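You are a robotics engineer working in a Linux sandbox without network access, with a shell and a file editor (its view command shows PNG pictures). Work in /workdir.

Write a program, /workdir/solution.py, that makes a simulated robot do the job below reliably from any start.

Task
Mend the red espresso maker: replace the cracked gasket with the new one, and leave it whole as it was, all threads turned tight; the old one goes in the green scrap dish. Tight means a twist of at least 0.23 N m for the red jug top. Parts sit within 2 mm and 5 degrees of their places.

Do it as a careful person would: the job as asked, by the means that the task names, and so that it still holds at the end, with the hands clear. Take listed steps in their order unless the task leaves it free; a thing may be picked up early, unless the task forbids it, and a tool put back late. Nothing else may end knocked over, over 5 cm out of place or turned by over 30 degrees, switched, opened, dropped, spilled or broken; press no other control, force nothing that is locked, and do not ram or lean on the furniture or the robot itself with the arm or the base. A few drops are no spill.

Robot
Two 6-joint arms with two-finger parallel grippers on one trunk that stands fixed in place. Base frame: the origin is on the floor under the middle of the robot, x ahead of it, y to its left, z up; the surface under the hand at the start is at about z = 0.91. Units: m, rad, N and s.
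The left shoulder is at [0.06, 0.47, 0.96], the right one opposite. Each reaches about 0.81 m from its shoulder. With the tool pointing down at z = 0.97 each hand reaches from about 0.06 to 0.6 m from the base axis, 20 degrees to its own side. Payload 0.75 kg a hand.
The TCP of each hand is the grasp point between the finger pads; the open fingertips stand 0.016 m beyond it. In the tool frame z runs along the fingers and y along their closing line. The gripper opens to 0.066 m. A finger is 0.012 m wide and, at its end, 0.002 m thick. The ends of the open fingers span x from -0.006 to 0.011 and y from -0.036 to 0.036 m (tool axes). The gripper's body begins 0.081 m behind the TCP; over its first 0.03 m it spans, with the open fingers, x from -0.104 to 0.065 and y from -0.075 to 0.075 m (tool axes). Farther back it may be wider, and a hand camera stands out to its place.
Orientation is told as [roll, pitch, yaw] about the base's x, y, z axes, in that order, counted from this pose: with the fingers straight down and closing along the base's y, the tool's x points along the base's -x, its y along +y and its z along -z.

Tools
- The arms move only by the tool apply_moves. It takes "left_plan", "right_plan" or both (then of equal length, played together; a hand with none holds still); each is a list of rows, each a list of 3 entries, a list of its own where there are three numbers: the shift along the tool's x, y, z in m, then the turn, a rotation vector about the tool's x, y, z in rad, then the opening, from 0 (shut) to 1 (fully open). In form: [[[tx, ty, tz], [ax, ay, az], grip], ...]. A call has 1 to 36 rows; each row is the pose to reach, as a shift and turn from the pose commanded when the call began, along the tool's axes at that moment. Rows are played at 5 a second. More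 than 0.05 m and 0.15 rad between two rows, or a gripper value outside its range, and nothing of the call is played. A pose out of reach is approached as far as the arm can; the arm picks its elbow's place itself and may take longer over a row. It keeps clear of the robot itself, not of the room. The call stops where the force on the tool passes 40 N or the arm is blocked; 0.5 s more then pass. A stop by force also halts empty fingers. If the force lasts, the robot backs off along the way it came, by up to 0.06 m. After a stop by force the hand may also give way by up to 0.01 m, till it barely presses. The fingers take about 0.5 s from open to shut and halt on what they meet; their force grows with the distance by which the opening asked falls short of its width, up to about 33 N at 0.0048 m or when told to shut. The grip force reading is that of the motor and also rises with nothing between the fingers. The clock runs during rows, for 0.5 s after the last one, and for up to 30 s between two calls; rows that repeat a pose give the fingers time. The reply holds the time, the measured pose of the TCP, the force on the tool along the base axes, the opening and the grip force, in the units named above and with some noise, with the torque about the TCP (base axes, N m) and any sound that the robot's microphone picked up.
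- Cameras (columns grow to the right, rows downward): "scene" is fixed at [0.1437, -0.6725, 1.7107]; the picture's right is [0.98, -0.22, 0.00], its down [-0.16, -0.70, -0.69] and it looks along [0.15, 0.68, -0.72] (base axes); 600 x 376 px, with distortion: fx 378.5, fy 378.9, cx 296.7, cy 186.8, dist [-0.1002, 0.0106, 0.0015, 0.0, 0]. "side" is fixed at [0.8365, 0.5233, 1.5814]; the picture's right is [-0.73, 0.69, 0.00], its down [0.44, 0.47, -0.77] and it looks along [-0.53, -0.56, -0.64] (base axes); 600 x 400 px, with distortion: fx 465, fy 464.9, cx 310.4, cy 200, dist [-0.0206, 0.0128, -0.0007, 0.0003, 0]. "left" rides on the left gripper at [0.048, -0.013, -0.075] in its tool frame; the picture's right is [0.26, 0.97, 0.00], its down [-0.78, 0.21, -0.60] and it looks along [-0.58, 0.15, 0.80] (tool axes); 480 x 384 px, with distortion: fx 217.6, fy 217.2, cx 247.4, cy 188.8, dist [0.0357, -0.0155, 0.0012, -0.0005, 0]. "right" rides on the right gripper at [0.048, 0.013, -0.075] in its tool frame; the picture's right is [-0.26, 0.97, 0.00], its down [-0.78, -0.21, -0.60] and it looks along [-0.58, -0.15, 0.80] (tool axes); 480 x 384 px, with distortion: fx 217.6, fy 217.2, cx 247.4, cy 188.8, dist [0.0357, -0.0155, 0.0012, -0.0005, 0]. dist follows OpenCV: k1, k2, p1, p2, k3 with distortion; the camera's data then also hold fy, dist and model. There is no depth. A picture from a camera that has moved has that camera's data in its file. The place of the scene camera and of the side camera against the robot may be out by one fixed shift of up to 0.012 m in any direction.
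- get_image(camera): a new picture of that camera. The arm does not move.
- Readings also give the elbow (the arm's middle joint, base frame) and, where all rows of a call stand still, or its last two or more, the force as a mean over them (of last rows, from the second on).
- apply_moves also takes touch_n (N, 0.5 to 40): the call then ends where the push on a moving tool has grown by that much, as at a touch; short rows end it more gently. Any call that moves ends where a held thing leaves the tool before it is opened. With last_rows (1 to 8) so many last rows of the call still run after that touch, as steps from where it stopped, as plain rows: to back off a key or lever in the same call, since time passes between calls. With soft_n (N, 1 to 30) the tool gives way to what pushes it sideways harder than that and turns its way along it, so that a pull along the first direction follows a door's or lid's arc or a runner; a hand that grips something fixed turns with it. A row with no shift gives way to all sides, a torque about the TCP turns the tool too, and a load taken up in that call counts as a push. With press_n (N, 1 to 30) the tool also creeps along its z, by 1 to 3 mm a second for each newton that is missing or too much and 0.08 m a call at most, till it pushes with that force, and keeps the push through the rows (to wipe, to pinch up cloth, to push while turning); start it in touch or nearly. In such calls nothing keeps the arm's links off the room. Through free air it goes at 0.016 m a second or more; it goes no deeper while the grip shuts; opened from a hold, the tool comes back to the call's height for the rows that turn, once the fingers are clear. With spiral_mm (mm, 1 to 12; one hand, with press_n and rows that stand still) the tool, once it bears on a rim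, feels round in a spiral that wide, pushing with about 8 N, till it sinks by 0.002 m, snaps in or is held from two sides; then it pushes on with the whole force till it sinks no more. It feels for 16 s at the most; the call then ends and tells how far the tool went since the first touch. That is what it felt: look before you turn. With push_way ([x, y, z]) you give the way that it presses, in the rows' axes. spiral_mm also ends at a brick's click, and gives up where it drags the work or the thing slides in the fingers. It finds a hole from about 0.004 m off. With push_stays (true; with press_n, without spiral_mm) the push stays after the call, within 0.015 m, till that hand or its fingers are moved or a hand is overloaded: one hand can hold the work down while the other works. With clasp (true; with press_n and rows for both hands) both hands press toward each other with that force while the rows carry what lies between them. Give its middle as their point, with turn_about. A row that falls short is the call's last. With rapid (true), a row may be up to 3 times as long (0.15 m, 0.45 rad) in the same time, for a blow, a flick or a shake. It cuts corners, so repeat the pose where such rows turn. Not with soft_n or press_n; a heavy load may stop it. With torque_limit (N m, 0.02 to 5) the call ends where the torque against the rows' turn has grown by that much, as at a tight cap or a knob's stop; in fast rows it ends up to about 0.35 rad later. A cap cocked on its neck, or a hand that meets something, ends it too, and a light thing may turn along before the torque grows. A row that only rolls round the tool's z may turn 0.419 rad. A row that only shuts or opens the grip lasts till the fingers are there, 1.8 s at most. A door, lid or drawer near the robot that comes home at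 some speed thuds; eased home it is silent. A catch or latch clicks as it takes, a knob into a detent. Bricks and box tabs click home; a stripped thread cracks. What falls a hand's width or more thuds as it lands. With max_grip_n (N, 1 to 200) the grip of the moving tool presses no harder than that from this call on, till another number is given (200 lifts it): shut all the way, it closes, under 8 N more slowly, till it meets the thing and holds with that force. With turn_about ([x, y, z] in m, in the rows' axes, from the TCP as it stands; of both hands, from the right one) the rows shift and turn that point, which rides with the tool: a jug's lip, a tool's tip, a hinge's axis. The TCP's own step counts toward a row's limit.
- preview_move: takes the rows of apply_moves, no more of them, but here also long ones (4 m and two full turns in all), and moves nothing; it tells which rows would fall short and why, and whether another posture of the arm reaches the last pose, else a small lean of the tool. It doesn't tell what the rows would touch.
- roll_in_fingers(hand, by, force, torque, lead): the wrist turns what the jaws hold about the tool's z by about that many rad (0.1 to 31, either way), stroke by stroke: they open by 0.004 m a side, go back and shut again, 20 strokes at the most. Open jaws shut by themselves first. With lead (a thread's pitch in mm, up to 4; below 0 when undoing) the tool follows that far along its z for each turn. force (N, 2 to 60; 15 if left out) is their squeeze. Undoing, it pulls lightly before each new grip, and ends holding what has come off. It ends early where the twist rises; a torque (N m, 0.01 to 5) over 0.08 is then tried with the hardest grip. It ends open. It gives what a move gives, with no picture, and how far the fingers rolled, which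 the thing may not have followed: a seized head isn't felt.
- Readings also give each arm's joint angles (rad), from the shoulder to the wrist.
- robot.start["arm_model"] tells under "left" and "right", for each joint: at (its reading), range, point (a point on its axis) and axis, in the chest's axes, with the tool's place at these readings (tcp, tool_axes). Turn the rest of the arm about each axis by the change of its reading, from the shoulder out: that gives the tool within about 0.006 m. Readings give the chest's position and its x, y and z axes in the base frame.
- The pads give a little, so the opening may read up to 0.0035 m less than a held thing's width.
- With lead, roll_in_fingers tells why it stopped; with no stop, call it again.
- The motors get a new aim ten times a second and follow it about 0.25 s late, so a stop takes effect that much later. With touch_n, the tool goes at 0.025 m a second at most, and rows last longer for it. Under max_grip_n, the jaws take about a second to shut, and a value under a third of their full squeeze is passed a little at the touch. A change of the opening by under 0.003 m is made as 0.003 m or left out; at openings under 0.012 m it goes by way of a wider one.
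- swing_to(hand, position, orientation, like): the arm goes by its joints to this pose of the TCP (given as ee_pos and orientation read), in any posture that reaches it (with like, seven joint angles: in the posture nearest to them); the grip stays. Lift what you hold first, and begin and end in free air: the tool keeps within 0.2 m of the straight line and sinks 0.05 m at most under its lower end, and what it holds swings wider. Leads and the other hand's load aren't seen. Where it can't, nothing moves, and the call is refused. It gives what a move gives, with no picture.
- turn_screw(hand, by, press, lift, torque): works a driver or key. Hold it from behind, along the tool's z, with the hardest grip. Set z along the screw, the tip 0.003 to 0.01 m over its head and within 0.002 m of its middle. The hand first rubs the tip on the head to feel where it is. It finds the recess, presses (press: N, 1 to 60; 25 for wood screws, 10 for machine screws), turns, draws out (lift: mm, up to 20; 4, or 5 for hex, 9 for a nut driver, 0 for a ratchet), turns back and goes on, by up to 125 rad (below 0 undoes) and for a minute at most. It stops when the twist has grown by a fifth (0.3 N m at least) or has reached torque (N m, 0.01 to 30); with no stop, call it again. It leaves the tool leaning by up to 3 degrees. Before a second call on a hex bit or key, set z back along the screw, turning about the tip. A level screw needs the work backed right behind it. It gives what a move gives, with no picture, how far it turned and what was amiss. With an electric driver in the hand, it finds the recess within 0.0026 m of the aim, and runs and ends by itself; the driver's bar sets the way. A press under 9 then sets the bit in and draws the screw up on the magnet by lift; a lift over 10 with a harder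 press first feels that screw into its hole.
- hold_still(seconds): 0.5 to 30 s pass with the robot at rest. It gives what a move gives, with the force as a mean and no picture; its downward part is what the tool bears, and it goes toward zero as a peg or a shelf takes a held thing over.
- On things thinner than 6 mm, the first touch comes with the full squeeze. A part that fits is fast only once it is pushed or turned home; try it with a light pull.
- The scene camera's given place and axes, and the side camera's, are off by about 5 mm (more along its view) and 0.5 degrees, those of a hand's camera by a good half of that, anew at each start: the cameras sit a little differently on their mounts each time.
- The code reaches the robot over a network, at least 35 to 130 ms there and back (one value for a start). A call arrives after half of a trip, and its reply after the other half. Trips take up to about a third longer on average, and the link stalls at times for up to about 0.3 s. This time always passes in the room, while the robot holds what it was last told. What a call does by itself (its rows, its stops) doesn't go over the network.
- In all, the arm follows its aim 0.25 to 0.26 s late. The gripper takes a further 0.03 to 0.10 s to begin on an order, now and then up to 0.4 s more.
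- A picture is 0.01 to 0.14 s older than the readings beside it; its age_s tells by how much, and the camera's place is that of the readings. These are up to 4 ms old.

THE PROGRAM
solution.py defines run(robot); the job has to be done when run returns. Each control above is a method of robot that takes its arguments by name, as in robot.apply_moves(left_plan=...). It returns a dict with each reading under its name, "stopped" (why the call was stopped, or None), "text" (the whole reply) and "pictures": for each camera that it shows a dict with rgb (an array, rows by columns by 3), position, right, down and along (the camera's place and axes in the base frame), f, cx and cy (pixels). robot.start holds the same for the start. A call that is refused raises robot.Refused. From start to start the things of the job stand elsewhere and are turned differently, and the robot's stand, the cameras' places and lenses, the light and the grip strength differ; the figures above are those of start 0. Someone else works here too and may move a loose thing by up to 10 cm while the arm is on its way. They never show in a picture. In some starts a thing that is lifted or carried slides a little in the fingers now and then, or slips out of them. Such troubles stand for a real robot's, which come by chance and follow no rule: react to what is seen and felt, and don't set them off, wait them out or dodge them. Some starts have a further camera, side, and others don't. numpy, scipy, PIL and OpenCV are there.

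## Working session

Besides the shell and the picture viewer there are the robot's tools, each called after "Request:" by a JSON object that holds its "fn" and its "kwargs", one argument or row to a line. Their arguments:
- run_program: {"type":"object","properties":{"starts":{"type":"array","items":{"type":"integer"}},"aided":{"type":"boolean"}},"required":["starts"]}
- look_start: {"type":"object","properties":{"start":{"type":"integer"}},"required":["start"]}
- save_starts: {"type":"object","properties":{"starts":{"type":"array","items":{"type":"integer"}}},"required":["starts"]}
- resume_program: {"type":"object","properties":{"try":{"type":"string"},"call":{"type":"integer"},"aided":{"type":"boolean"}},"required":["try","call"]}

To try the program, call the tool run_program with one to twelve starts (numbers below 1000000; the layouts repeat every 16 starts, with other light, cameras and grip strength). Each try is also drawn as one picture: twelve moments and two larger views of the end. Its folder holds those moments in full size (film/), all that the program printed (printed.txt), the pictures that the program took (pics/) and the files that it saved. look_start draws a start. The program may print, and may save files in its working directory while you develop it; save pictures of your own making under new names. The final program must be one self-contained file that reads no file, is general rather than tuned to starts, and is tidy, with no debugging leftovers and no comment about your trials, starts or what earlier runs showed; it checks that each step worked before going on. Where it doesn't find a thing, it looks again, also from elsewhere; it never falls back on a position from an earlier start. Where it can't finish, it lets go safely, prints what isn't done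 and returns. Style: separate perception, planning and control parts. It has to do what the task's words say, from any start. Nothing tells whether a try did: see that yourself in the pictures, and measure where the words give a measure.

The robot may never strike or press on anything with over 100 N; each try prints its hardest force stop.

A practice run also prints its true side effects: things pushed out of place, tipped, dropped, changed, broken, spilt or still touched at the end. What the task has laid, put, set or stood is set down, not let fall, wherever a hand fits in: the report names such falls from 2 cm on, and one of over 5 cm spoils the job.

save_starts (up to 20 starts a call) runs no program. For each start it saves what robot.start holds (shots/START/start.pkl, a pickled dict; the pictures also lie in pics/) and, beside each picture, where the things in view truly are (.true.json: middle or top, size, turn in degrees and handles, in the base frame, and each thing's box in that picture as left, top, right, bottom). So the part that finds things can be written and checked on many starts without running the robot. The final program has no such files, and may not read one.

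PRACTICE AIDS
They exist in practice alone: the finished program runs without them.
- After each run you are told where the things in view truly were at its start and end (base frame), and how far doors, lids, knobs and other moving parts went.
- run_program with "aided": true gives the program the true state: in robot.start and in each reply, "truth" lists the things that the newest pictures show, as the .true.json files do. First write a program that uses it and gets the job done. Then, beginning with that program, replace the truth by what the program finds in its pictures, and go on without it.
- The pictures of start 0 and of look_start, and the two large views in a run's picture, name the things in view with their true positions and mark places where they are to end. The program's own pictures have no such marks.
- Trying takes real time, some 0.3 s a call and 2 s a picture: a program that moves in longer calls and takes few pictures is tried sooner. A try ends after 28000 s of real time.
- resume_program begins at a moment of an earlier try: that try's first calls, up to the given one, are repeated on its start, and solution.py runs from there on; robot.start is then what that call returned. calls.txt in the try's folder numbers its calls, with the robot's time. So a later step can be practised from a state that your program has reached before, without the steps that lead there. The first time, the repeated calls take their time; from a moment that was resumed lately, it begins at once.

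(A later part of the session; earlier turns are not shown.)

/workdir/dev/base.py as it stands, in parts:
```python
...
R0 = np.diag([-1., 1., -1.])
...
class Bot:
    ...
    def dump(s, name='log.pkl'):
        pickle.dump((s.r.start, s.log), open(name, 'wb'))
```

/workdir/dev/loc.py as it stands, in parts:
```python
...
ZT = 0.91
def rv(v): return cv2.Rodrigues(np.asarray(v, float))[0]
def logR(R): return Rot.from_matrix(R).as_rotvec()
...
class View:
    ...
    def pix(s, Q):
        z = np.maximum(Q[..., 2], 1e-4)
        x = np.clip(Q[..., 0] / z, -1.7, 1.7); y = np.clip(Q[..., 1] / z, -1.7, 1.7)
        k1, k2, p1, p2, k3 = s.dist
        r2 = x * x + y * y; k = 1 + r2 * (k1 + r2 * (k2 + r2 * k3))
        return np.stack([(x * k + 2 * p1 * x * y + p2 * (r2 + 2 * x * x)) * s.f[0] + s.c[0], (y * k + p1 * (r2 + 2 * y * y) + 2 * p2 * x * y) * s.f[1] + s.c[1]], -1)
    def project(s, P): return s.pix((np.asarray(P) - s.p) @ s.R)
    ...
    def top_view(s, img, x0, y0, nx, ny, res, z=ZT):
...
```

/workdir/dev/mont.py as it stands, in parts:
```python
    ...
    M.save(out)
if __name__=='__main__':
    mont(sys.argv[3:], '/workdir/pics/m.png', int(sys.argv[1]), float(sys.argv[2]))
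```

View /workdir/pics/m.png

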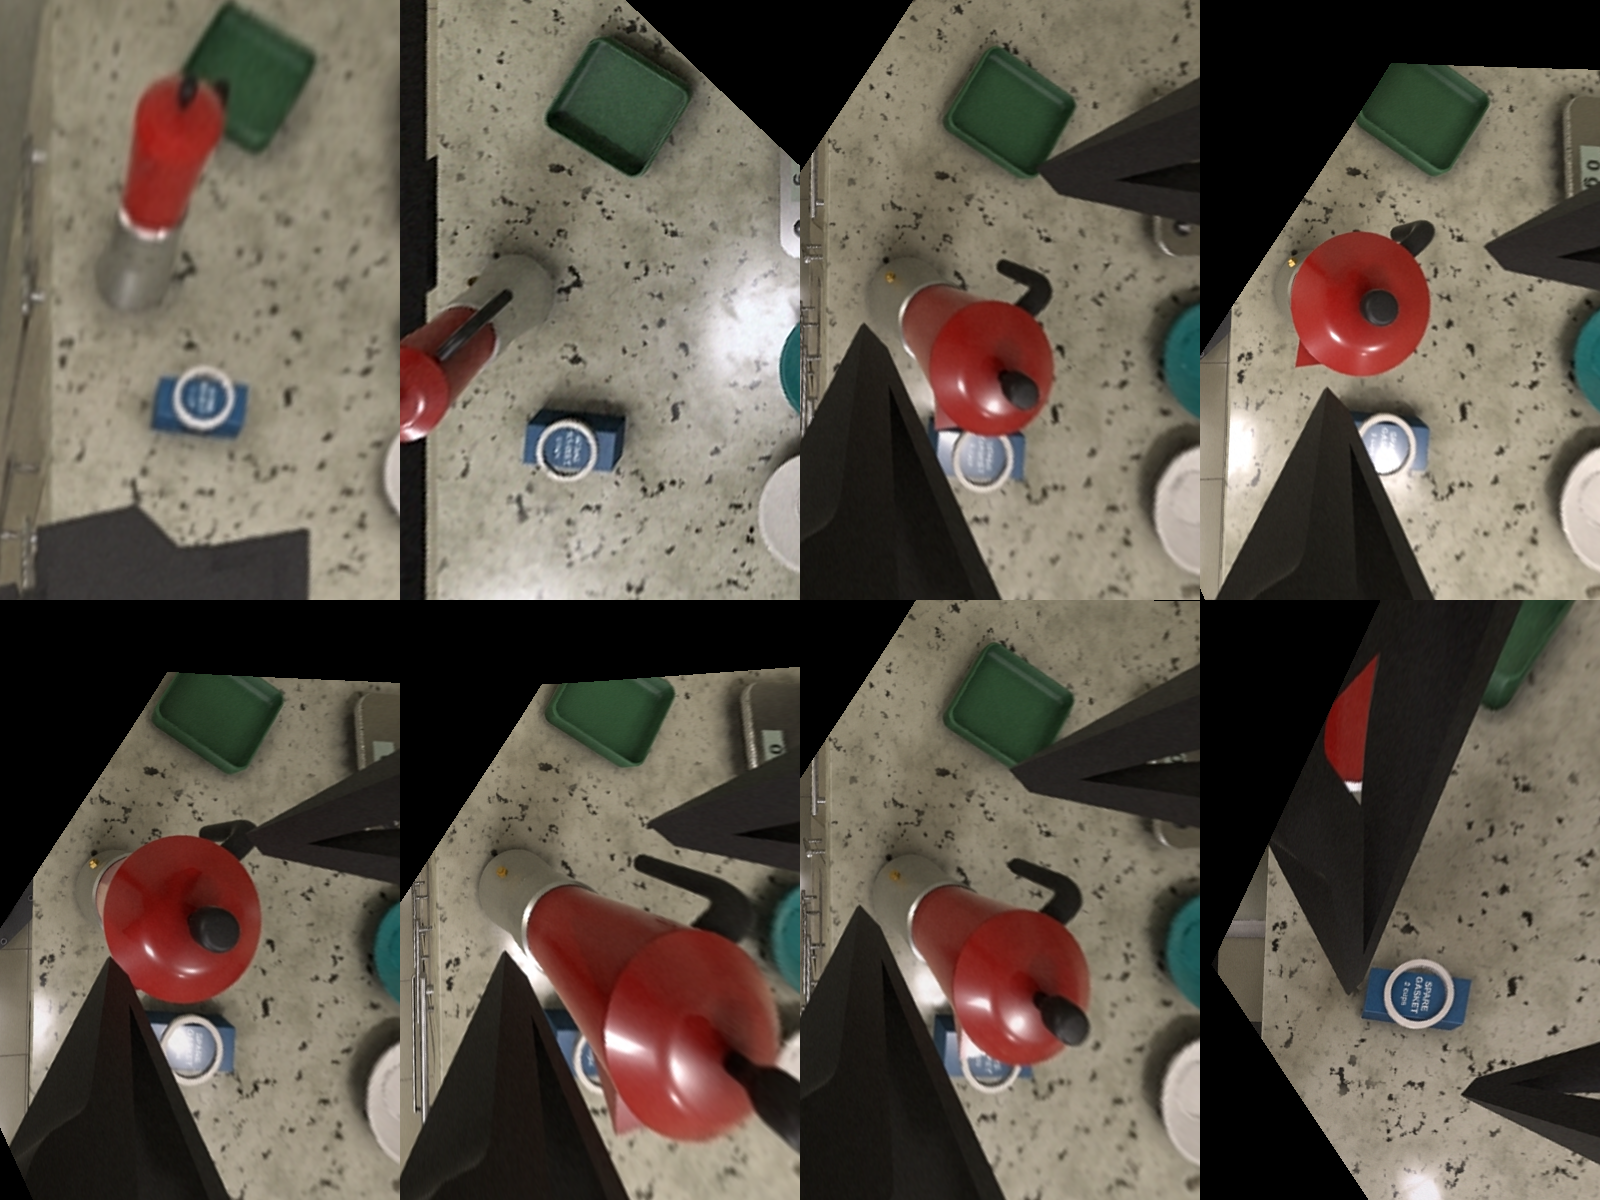

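```bash
cd /workdir; cat >> dev/loc.py <<'EOF'

GRID = (0.22, -0.50, 660, 1140, 0.001)   # x0, y0, nx, ny, res

def disc(r): return cv2.getStructuringElement(cv2.MORPH_ELLIPSE, (2 * r + 1, 2 * r + 1))

def counter_mask(v):
    if getattr(v, '_cm', None) is None:
        rgb = cv2.GaussianBlur(v.rgb, (0, 0), 1.0).astype(np.float32) + 8
        lum = rgb.mean(2)
        ch = np.log(rgb / lum[..., None])
        X, Y = np.meshgrid(np.arange(0.3, 0.65, 0.004), np.arange(-0.3, 0.55, 0.004))
        Q = (np.stack([X.ravel(), Y.ravel(), np.full(X.size, ZT)], 1) - v.p) @ v.R
        uv = v.pix(Q).round().astype(int)
        ok = (Q[:, 2] > 0.02) & (np.hypot(Q[:, 0], Q[:, 1]) < 1.6 * Q[:, 2]) & (uv[:, 0] >= 0) & (uv[:, 0] < v.w) & (uv[:, 1] >= 0) & (uv[:, 1] < v.h)
        uv = uv[ok]
        if len(uv) < 50:
            v._cm = np.zeros(lum.shape, np.uint8); v.level = np.median(lum); v.tint = np.zeros(3); return v._cm
        l = lum[uv[:, 1], uv[:, 0]]; c = ch[uv[:, 1], uv[:, 0]]
        good = (l > 0.6 * np.percentile(l, 80)) & (np.abs(c).max(1) < 0.3)
        if good.sum() < 20: good[:] = True
        v.level = np.median(l[good]); v.tint = np.median(c[good], 0)
        off = (np.abs(ch - v.tint).max(2) > 0.17).astype(np.uint8)
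        dark = (lum < 0.5 * v.level).astype(np.uint8)
        bad = cv2.morphologyEx(off | dark, cv2.MORPH_OPEN, disc(5))
        bad = cv2.dilate(bad, disc(3)) | cv2.dilate(cv2.morphologyEx(off & ~dark & 1, cv2.MORPH_OPEN, disc(1)), disc(2))
        v._cm = (bad == 0).astype(np.uint8)
    return v._cm

def texture(v, blur=1.0):
    g, ok = v.top_view(v.gray, *GRID)
    m, _ = v.top_view(counter_mask(v), *GRID)
    x0, y0, nx, ny, res = GRID
    X, Y = np.meshgrid(x0 + res * np.arange(nx), y0 + res * np.arange(ny))
    d2 = (X - v.p[0]) ** 2 + (Y - v.p[1]) ** 2 + (ZT - v.p[2]) ** 2
    depth = np.maximum((X - v.p[0]) * v.R[0, 2] + (Y - v.p[1]) * v.R[1, 2] + (ZT - v.p[2]) * v.R[2, 2], 1e-3)
    foot = np.sqrt(depth ** 3 / abs(v.p[2] - ZT)) / v.f[0] * (np.sqrt(d2) / abs(v.p[2] - ZT)) ** 0.25
    m = (ok & (m > 0) & (foot < 0.006)).astype(np.float32)
    wide = cv2.GaussianBlur(g * m, (0, 0), 6) / (cv2.GaussianBlur(m, (0, 0), 6) + 1e-3)
    t = cv2.GaussianBlur((g - wide) * m, (0, 0), blur) * m
    return t, m, foot.astype(np.float32)

def match(ta, ma, tb, mb, search, half=16, step=16, least=0.55):
    """patches of b found in a: grid places in a, in b, scores"""
    k = 2 * half + 1
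    fb = cv2.blur(mb, (k, k)); fa = cv2.blur(ma, (k, k))
    en = cv2.blur(tb * tb, (k, k))
    e = half + search
    out = []
    for y in range(e, tb.shape[0] - e, step):
        for x in range(e, tb.shape[1] - e, step):
            if fb[y, x] < 0.85 or fa[y, x] < 0.6 or en[y, x] < 0.015 ** 2: continue
            s = cv2.matchTemplate(ta[y - e:y + e + 1, x - e:x + e + 1], tb[y - half:y + half + 1, x - half:x + half + 1], cv2.TM_CCOEFF_NORMED)
            _, best, _, (i, j) = cv2.minMaxLoc(s)
            if best < least or best > 0.9999 or not (0 < i < 2 * search and 0 < j < 2 * search): continue
            dx = 0.5 * (s[j, i + 1] - s[j, i - 1]) / (2 * best - s[j, i + 1] - s[j, i - 1] + 1e-9)
            dy = 0.5 * (s[j + 1, i] - s[j - 1, i]) / (2 * best - s[j + 1, i] - s[j - 1, i] + 1e-9)
            out.append((x + i - search + dx, y + j - search + dy, x, y, best))
    out = np.array(out).reshape(-1, 5)
    def world(a): return np.c_[GRID[0] + GRID[4] * a[:, 0], GRID[1] + GRID[4] * a[:, 1], np.full(len(a), ZT)]
    return world(out[:, :2]), world(out[:, 2:4]), out[:, 4]

def fit_pose(v, Pa, Pb, tol, sig_p=0.015, sig_r=0.08):
    if len(Pa) < 8: return 0, None
    H, inl = cv2.findHomography(Pb[:, :2] * 1000, Pa[:, :2] * 1000, cv2.RANSAC, tol, maxIters=3000)
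    if H is None or inl.sum() < 8: return 0, None
    inl = inl.ravel() > 0
    ray = (Pb[inl] - v.p) @ v.R
    def res(x):
        d = ray @ (rv(x[3:]) @ v.R0).T; p = v.p0 + x[:3]
        P = p + d * ((ZT - p[2]) / d[:, 2:])
        return np.r_[((P - Pa[inl])[:, :2] * 1000 / (0.4 * tol)).ravel(), x[:3] / sig_p, x[3:] / sig_r]
    s = least_squares(res, np.r_[v.p - v.p0, logR(v.R @ v.R0.T)], loss='soft_l1', x_scale=[.01] * 3 + [.03] * 3)
    v.p = v.p0 + s.x[:3]; v.R = rv(s.x[3:]) @ v.R0
    return inl.sum(), np.sqrt(np.mean(s.fun[:-6] ** 2)) * 0.4 * tol

def locate(v, ta, ma, stages=((40, 22, 4.0, 1.5), (8, 18, 2.0, 1.2), (4, 16, 1.2, 1.0)), verbose=False):
    for search, half, tol, blur in stages:
        tb, mb, _ = texture(v, blur)
        Pa, Pb, sc = match(ta, ma, tb, mb, search, half)
        n, e = fit_pose(v, Pa, Pb, tol)
        if verbose: print('   ', v.name, len(Pa), n, e, ((v.p - v.p0) * 1000).round(1), np.degrees(logR(v.R @ v.R0.T)).round(2))
        if not n: return 0
    return n

def adjust(views, priors, verbose=False):
    tex = [texture(v) for v in views]
    pairs = []
    for i in range(len(views)):
        for j in range(i):
            Pa, Pb, sc = match(*tex[i][:2], *tex[j][:2], 6, 16, 20, 0.6)
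            if len(Pa) < 10: continue
            H, inl = cv2.findHomography(Pb[:, :2] * 1000, Pa[:, :2] * 1000, cv2.RANSAC, 1.2)
            if H is None or inl.sum() < 10: continue
            inl = inl.ravel() > 0; Pa, Pb = Pa[inl], Pb[inl]
            ix = ((Pb[:, 1] - GRID[1]) / GRID[4]).round().astype(int), ((Pb[:, 0] - GRID[0]) / GRID[4]).round().astype(int)
            sig = 0.0001 + 0.15 * np.hypot(tex[i][2][ix], tex[j][2][ix])
            pairs.append((i, j, (Pa - views[i].p) @ views[i].R, (Pb - views[j].p) @ views[j].R, sig[:, None]))
    n = len(views)
    def hit(p, R, ray):
        d = ray @ R.T; return p[:2] + d[:, :2] * ((ZT - p[2]) / d[:, 2:])
    def res(x):
        x = x.reshape(n, 6)
        po = [(v.p0 + a[:3], rv(a[3:]) @ v.R0) for v, a in zip(views, x)]
        out = []
        for i, j, ra, rb, sig in pairs:
            A = hit(*po[i], ra); B = hit(*po[j], rb)
            scale = (po[i][0][2] - ZT + po[j][0][2] - ZT) / (views[i].p[2] + views[j].p[2] - 2 * ZT)
            out.append(((A - B) / sig / scale).ravel())
        return np.concatenate(out + [(x / np.repeat(np.array(priors), 3, 1)).ravel()])
    s = least_squares(res, np.concatenate([np.r_[v.p - v.p0, logR(v.R @ v.R0.T)] for v in views]), loss='soft_l1', x_scale=([.01] * 3 + [.03] * 3) * n, max_nfev=15)
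    for v, a in zip(views, s.x.reshape(n, 6)):
        v.p = v.p0 + a[:3]; v.R = rv(a[3:]) @ v.R0
        if verbose: print(v.name, (a[:3] * 1000).round(1), np.degrees(a[3:]).round(2))
    if verbose: print('pairs', len(pairs), sum(len(p[2]) for p in pairs), 'rms', np.sqrt(np.mean(s.fun ** 2)))

class Mosaic:
    def __init__(s):
        s.sum = np.zeros((GRID[3], GRID[2]), np.float32); s.w = s.sum.copy()
    def add(s, v):
        t, m, foot = texture(v, 0.7)
        w = cv2.erode(m, disc(2)) / (np.maximum(foot, 0.0007) * 1000) ** 4
        s.sum += t * w; s.w += w
        s.t = s.sum / (s.w + 1e-9); s.m = (s.w > 0).astype(np.float32)
EOF
cat > dev/t1.py <<'EOF'
import sys,pickle,time; sys.path.insert(0,'/workdir/dev')
from loc import *
st,log=pickle.load(open('/workdir/runs/002_start0/log.pkl','rb'))
V=[View(st['pictures'][c],c) for c in ('scene','side')]
for n,k,r in log:
    if n=='get_image' and k['camera'] in('left','right'): V.append(View(r['pictures'][k['camera']],k['camera']))
M=Mosaic(); M.add(V[0])
ok=[V[0]]
for v in V[1:]:
    t=time.time(); n=locate(v,M.t,M.m,verbose=True); print(time.time()-t)
    if n: M.add(v); ok.append(v)
for k in range(2):
    t=time.time(); adjust(ok,[(0.008,0.01) if v.name in('scene','side') else (0.01,0.06) for v in ok],True); print(time.time()-t)
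M=Mosaic()
for v in ok: M.add(v)
cv2.imwrite('/workdir/pics/m.png',np.clip(160+M.t*200,0,255).astype(np.uint8)[::-1]*M.m[::-1].astype(np.uint8))
pickle.dump(V,open('/tmp/V2.pkl','wb'))
EOF
python3 dev/t1.py
```

```text
    side 512 468 0.5217443002709933 [ 5.3  7.5 -3.8] [ 0.05 -0.42 -0.08]
    side 546 524 0.5239323491275137 [ 5.2  7.4 -3.7] [ 0.06 -0.43 -0.08]
    side 548 482 0.4758431786642303 [ 5.3  7.5 -3.7] [ 0.06 -0.42 -0.09]
0.7211308479309082
    left 334 244 0.8753399716596871 [-2.4 -2.6 -3.5] [ 3.57 -5.11  0.89]
    left 521 495 0.4435286782419245 [-3.  -3.1 -3.4] [ 3.66 -5.23  0.88]
    left 542 465 0.36215814944894553 [-3.2 -3.  -3.7] [ 3.65 -5.28  0.88]
0.6581578254699707
    left 322 243 0.8094975868546703 [-5.6 -6.  -4.7] [ 3.35 -4.89  1.62]
    left 396 372 0.3681896796905896 [-6.2 -6.6 -4.6] [ 3.48 -5.    1.62]
    left 395 348 0.27501167712125835 [-6.  -6.4 -4.6] [ 3.46 -4.98  1.62]
0.5988771915435791
    left 324 250 1.0700749672549594 [-3.6 -4.8 -4.4] [ 3.69 -5.12  0.42]
    left 396 352 0.36701417384013235 [-4.6 -5.2 -4.8] [ 3.76 -5.31  0.47]
    left 405 336 0.2543615821709321 [-4.5 -5.1 -4.6] [ 3.76 -5.28  0.47]
0.5608024597167969
    left 170 133 1.0785109712094363 [-0.6 -1.8 -4.3] [ 3.64 -5.34 -0.98]
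    left 206 190 0.3772923028498668 [-0.3 -1.5 -3.2] [ 3.61 -5.17 -1.01]
    left 213 187 0.2615018804327288 [-0.5 -1.5 -3.4] [ 3.61 -5.23 -1.02]
0.41027069091796875
    left 59 40 1.4441188487125345 [ 0.3 -2.2 -1.6] [ 2.96 -4.09 -3.13]
    left 110 101 0.321119546360999 [-1.5 -2.6 -2.8] [ 3.07 -4.71 -3.08]
    left 120 111 0.24384701575347034 [-1.5 -2.6 -3. ] [ 3.03 -4.75 -3.06]
0.3750929832458496
    left 50 19 2.323991132039033 [-13.3  -0.5   4.8] [ 2.17 -0.45 -1.48]
    left 48 31 0.7464815278908412 [-4.  -6.5 -3.4] [ 1.71 -2.84 -4.35]
    left 56 46 0.3441787801493931 [-4.7 -4.9 -2. ] [ 2.15 -3.39 -4.68]
0.4252641201019287
    left 336 262 1.0310779597404842 [-0.9 -2.2 -3.1] [ 3.71 -5.17  0.02]
    left 532 496 0.35832616341390944 [-1.7 -2.4 -3.7] [ 3.76 -5.37  0.02]
    left 541 488 0.2777945810476006 [-1.7 -2.4 -3.7] [ 3.77 -5.37  0.02]
0.6106569766998291
    right 336 284 0.9228664474827966 [ 7.2 -5.1 -1.4] [-1.85  3.48  2.79]
    right 537 522 0.3537247581749492 [ 7.  -4.9 -1.5] [-1.88  3.42  2.78]
    right 534 493 0.28498888119296634 [ 7.1 -4.9 -1.5] [-1.88  3.44  2.78]
0.5945849418640137
    right 419 343 0.49228500137914716 [ 6.8 -4.6  9.1] [0.23 1.52 2.61]
    right 421 402 0.29199074336943437 [ 6.8 -4.6  9. ] [0.23 1.52 2.62]
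    right 424 402 0.2609501525111546 [ 6.9 -4.6  9.1] [0.23 1.55 2.62]
0.5506997108459473
    right 117 103 0.5235217351093919 [ 7.1 -4.6  8.8] [0.25 1.54 2.63]
    right 136 136 0.25421241321814314 [ 7.2 -4.4  9. ] [0.21 1.58 2.59]
    right 139 131 0.1661381284068537 [ 7.1 -4.5  8.9] [0.23 1.55 2.59]
0.3653709888458252
scene [-1.   1.9 -1.8] [ 0.1   0.02 -0.09]
side [ 6.2  8.9 -3.2] [ 0.08 -0.45 -0.24]
left [-3.3 -0.2 -3.2] [ 3.68 -5.26  0.76]
left [-6.5 -3.9 -4.5] [ 3.49 -5.03  1.49]
left [-5.  -2.4 -4.7] [ 3.79 -5.35  0.34]
left [-0.7  1.3 -3.4] [ 3.63 -5.27 -1.13]
left [-1.7  0.3 -2.8] [ 3.06 -4.75 -3.19]
left [-5.3 -2.3 -2. ] [ 2.19 -3.5  -4.72]
left [-2.1  0.6 -3.6] [ 3.78 -5.4  -0.11]
right [ 6.3 -2.2 -1.6] [-1.84  3.42  2.64]
right [ 6.3 -2.1  9.1] [0.26 1.55 2.48]
right [ 6.4 -2.   8.9] [0.26 1.56 2.46]
pairs 66 7812 rms 0.46065070629911836
5.348109722137451
scene [-0.6  1.9 -1.8] [ 0.11  0.03 -0.07]
side [ 5.9  9.  -3.1] [ 0.08 -0.46 -0.23]
left [-3.3 -0.2 -3.2] [ 3.68 -5.24  0.78]
left [-6.6 -3.8 -4.6] [ 3.49 -5.04  1.5 ]
left [-5.1 -2.4 -4.7] [ 3.78 -5.34  0.35]
left [-0.8  1.3 -3.4] [ 3.62 -5.26 -1.12]
left [-1.8  0.2 -2.7] [ 3.1  -4.74 -3.18]
left [-5.4 -2.3 -2. ] [ 2.2 -3.5 -4.7]
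left [-2.1  0.6 -3.6] [ 3.78 -5.4  -0.09]
right [ 6.3 -2.2 -1.5] [-1.84  3.44  2.66]
right [ 6.3 -2.1  9.1] [0.26 1.56 2.49]
right [ 6.4 -2.   8.9] [0.26 1.56 2.47]
pairs 66 7759 rms 0.45390952789434635
4.322352409362793
```

View /workdir/pics/m.png

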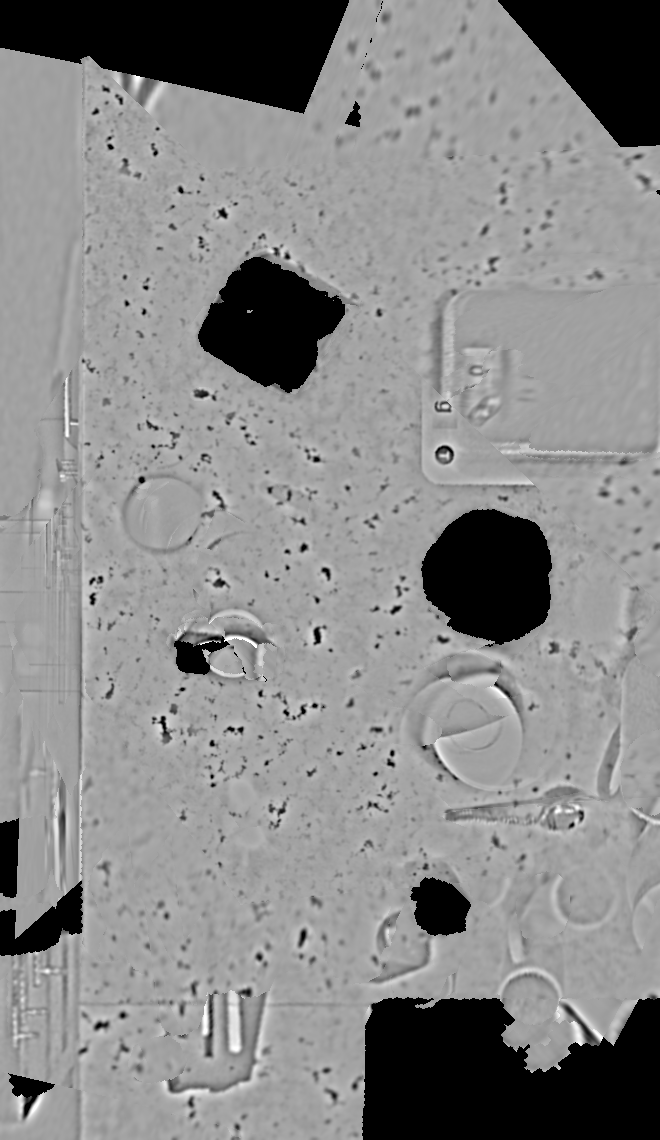

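```bash
cd /workdir; cat > dev/t2.py <<'EOF'
import sys,pickle,time; sys.path.insert(0,'/workdir/dev')
from loc import *
V=pickle.load(open('/tmp/V2.pkl','rb'))
def profile_view(v,c,z0=0.90,z1=1.08,w=0.085,res=0.0002,plane=None):
    a=np.array(c)-v.p[:2]; a/=np.linalg.norm(a); e=np.array([a[1],-a[0],0]) if plane is None else np.array([math.cos(plane),math.sin(plane),0])
    S,Z=np.meshgrid(np.arange(-w,w,res),np.arange(z1,z0,-res))
    P=np.array([c[0],c[1],0])+S[...,None]*e+Z[...,None]*np.array([0,0,1])
    uv=v.project(P).astype(np.float32)
    im=cv2.remap(v.rgb,uv[...,0],uv[...,1],cv2.INTER_CUBIC)
    im=np.clip((im/255.)**0.7*255,0,255).astype(np.uint8)
    for z in np.arange(z0,z1,0.01):
        y=int(round((z1-z)/res)); im[y:y+1,::4]=(0,255,255); cv2.putText(im,'%d'%round((z-ZT)*1000),(2,y-2),0,0.45,(255,255,0),1)
    for s in np.arange(-0.08,0.081,0.01):
        x=int(round((s+w)/res)); im[::4,x:x+1]=(0,255,255); cv2.putText(im,'%d'%round(s*1000),(x+2,12),0,0.45,(255,255,0),1)
    return im
if __name__=='__main__':
    ims=[profile_view(V[i],(0.379,0.115)) for i in (6,7)]
    print([V[i].p for i in (6,7)])
    cv2.imwrite('/workdir/pics/m.png',np.hstack(ims)[...,::-1])
EOF
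python3 dev/t2.py
```

```text
[array([0.26072187, 0.22534173, 1.02625062]), array([0.25908698, 0.22103587, 0.97847392])]
```

View /workdir/pics/m.png

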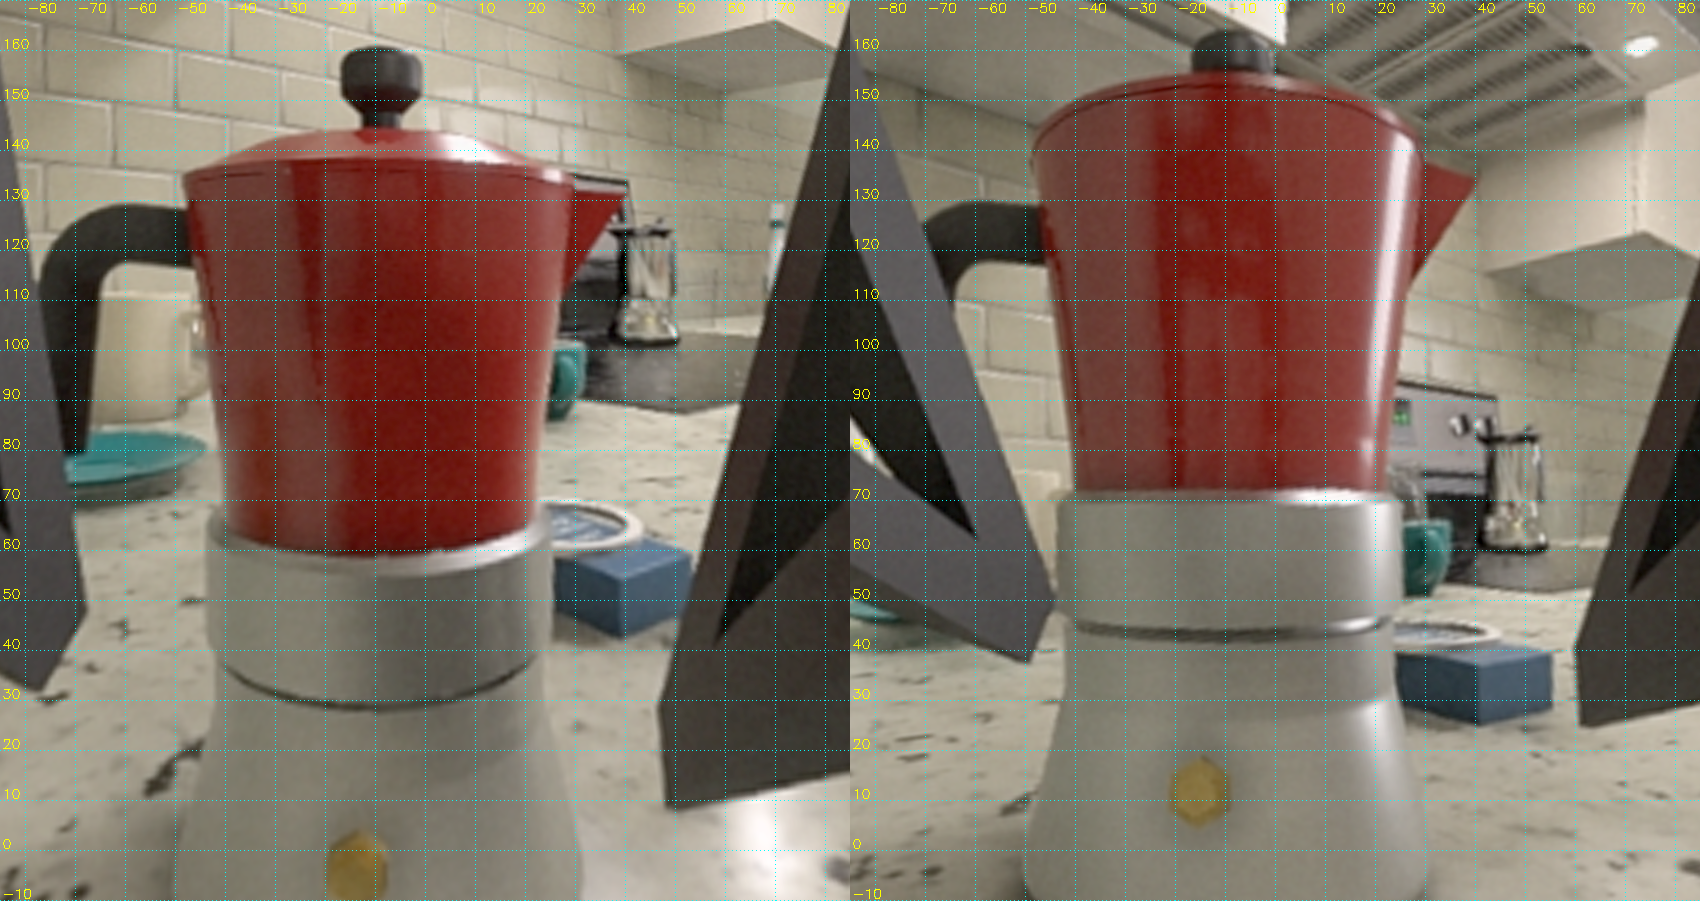

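```bash
cd /workdir; cat > dev/t3.py <<'EOF'
import sys,pickle,time; sys.path.insert(0,'/workdir/dev')
from t2 import *
ims=[]
for i in (1,2,3,4,5,8):
    v=V[i]
    o,ok=v.top_view(v.rgb,0.32,0.06,480,480,0.00025,z=ZT+0.132); o=o[::-1].copy()
    for k in range(0,480,40):
        o[k,::4]=(0,255,255); o[::4,k]=(0,255,255); cv2.putText(o,'%d'%(320+k/4),(k+1,10),0,0.35,(255,255,0),1); cv2.putText(o,'%d'%(180-k/4),(1,k-1),0,0.35,(255,255,0),1)
    ims.append(o)
cv2.imwrite('/workdir/pics/m.png',np.vstack([np.hstack(ims[:3]),np.hstack(ims[3:])])[...,::-1])
EOF
python3 dev/t3.py
```

```text
(no output)
```

View /workdir/pics/m.png

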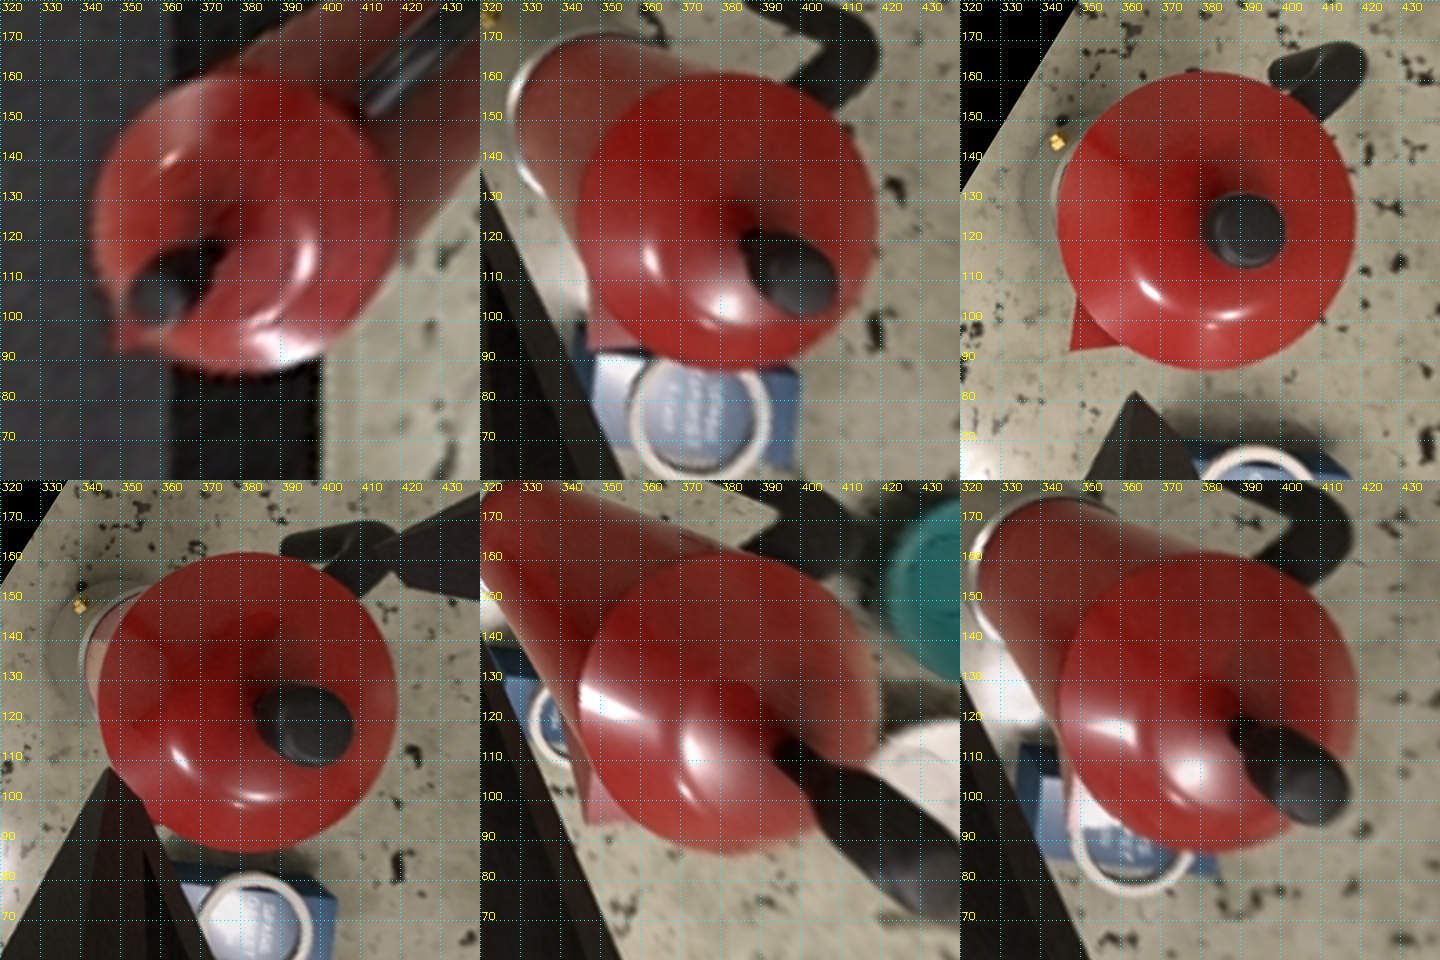

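```bash
cd /workdir; cat > dev/t3.py <<'EOF'
import sys,pickle,time; sys.path.insert(0,'/workdir/dev')
from t2 import *
c=(0.3815,0.1248)
def overlay(v,circles,c,box,S=4):
    x0,y0,x1,y1=box
    im=cv2.resize(v.rgb[y0:y1,x0:x1],None,fx=S,fy=S,interpolation=cv2.INTER_CUBIC)
    im=np.clip((im/255.)**0.7*255,0,255).astype(np.uint8)
    a=np.linspace(0,2*np.pi,90)
    for r,z in circles:
        uv=(v.project(np.c_[c[0]+r/1000*np.cos(a),c[1]+r/1000*np.sin(a),np.full(90,ZT+z/1000)])-[x0,y0]+0.5)*S-0.5
        for p in uv: cv2.circle(im,(int(round(p[0])),int(round(p[1]))),1,(0,255,255),-1)
    return im
C=[(38.5,1),(31.2,37),(31.2,47.5),(33,49.5),(33,69.5),(29.5,71),(37.2,132),(14,143),(8,150),(8,156)]
if __name__=='__main__':
    ims=[overlay(V[i],C,c,b) for i,b in ((6,(170,80,350,350)),(7,(180,65,360,335)))]
    cv2.imwrite('/workdir/pics/m.png',np.hstack(ims)[::-1,::-1,::-1])
EOF
python3 dev/t3.py
```

```text
(no output)
```

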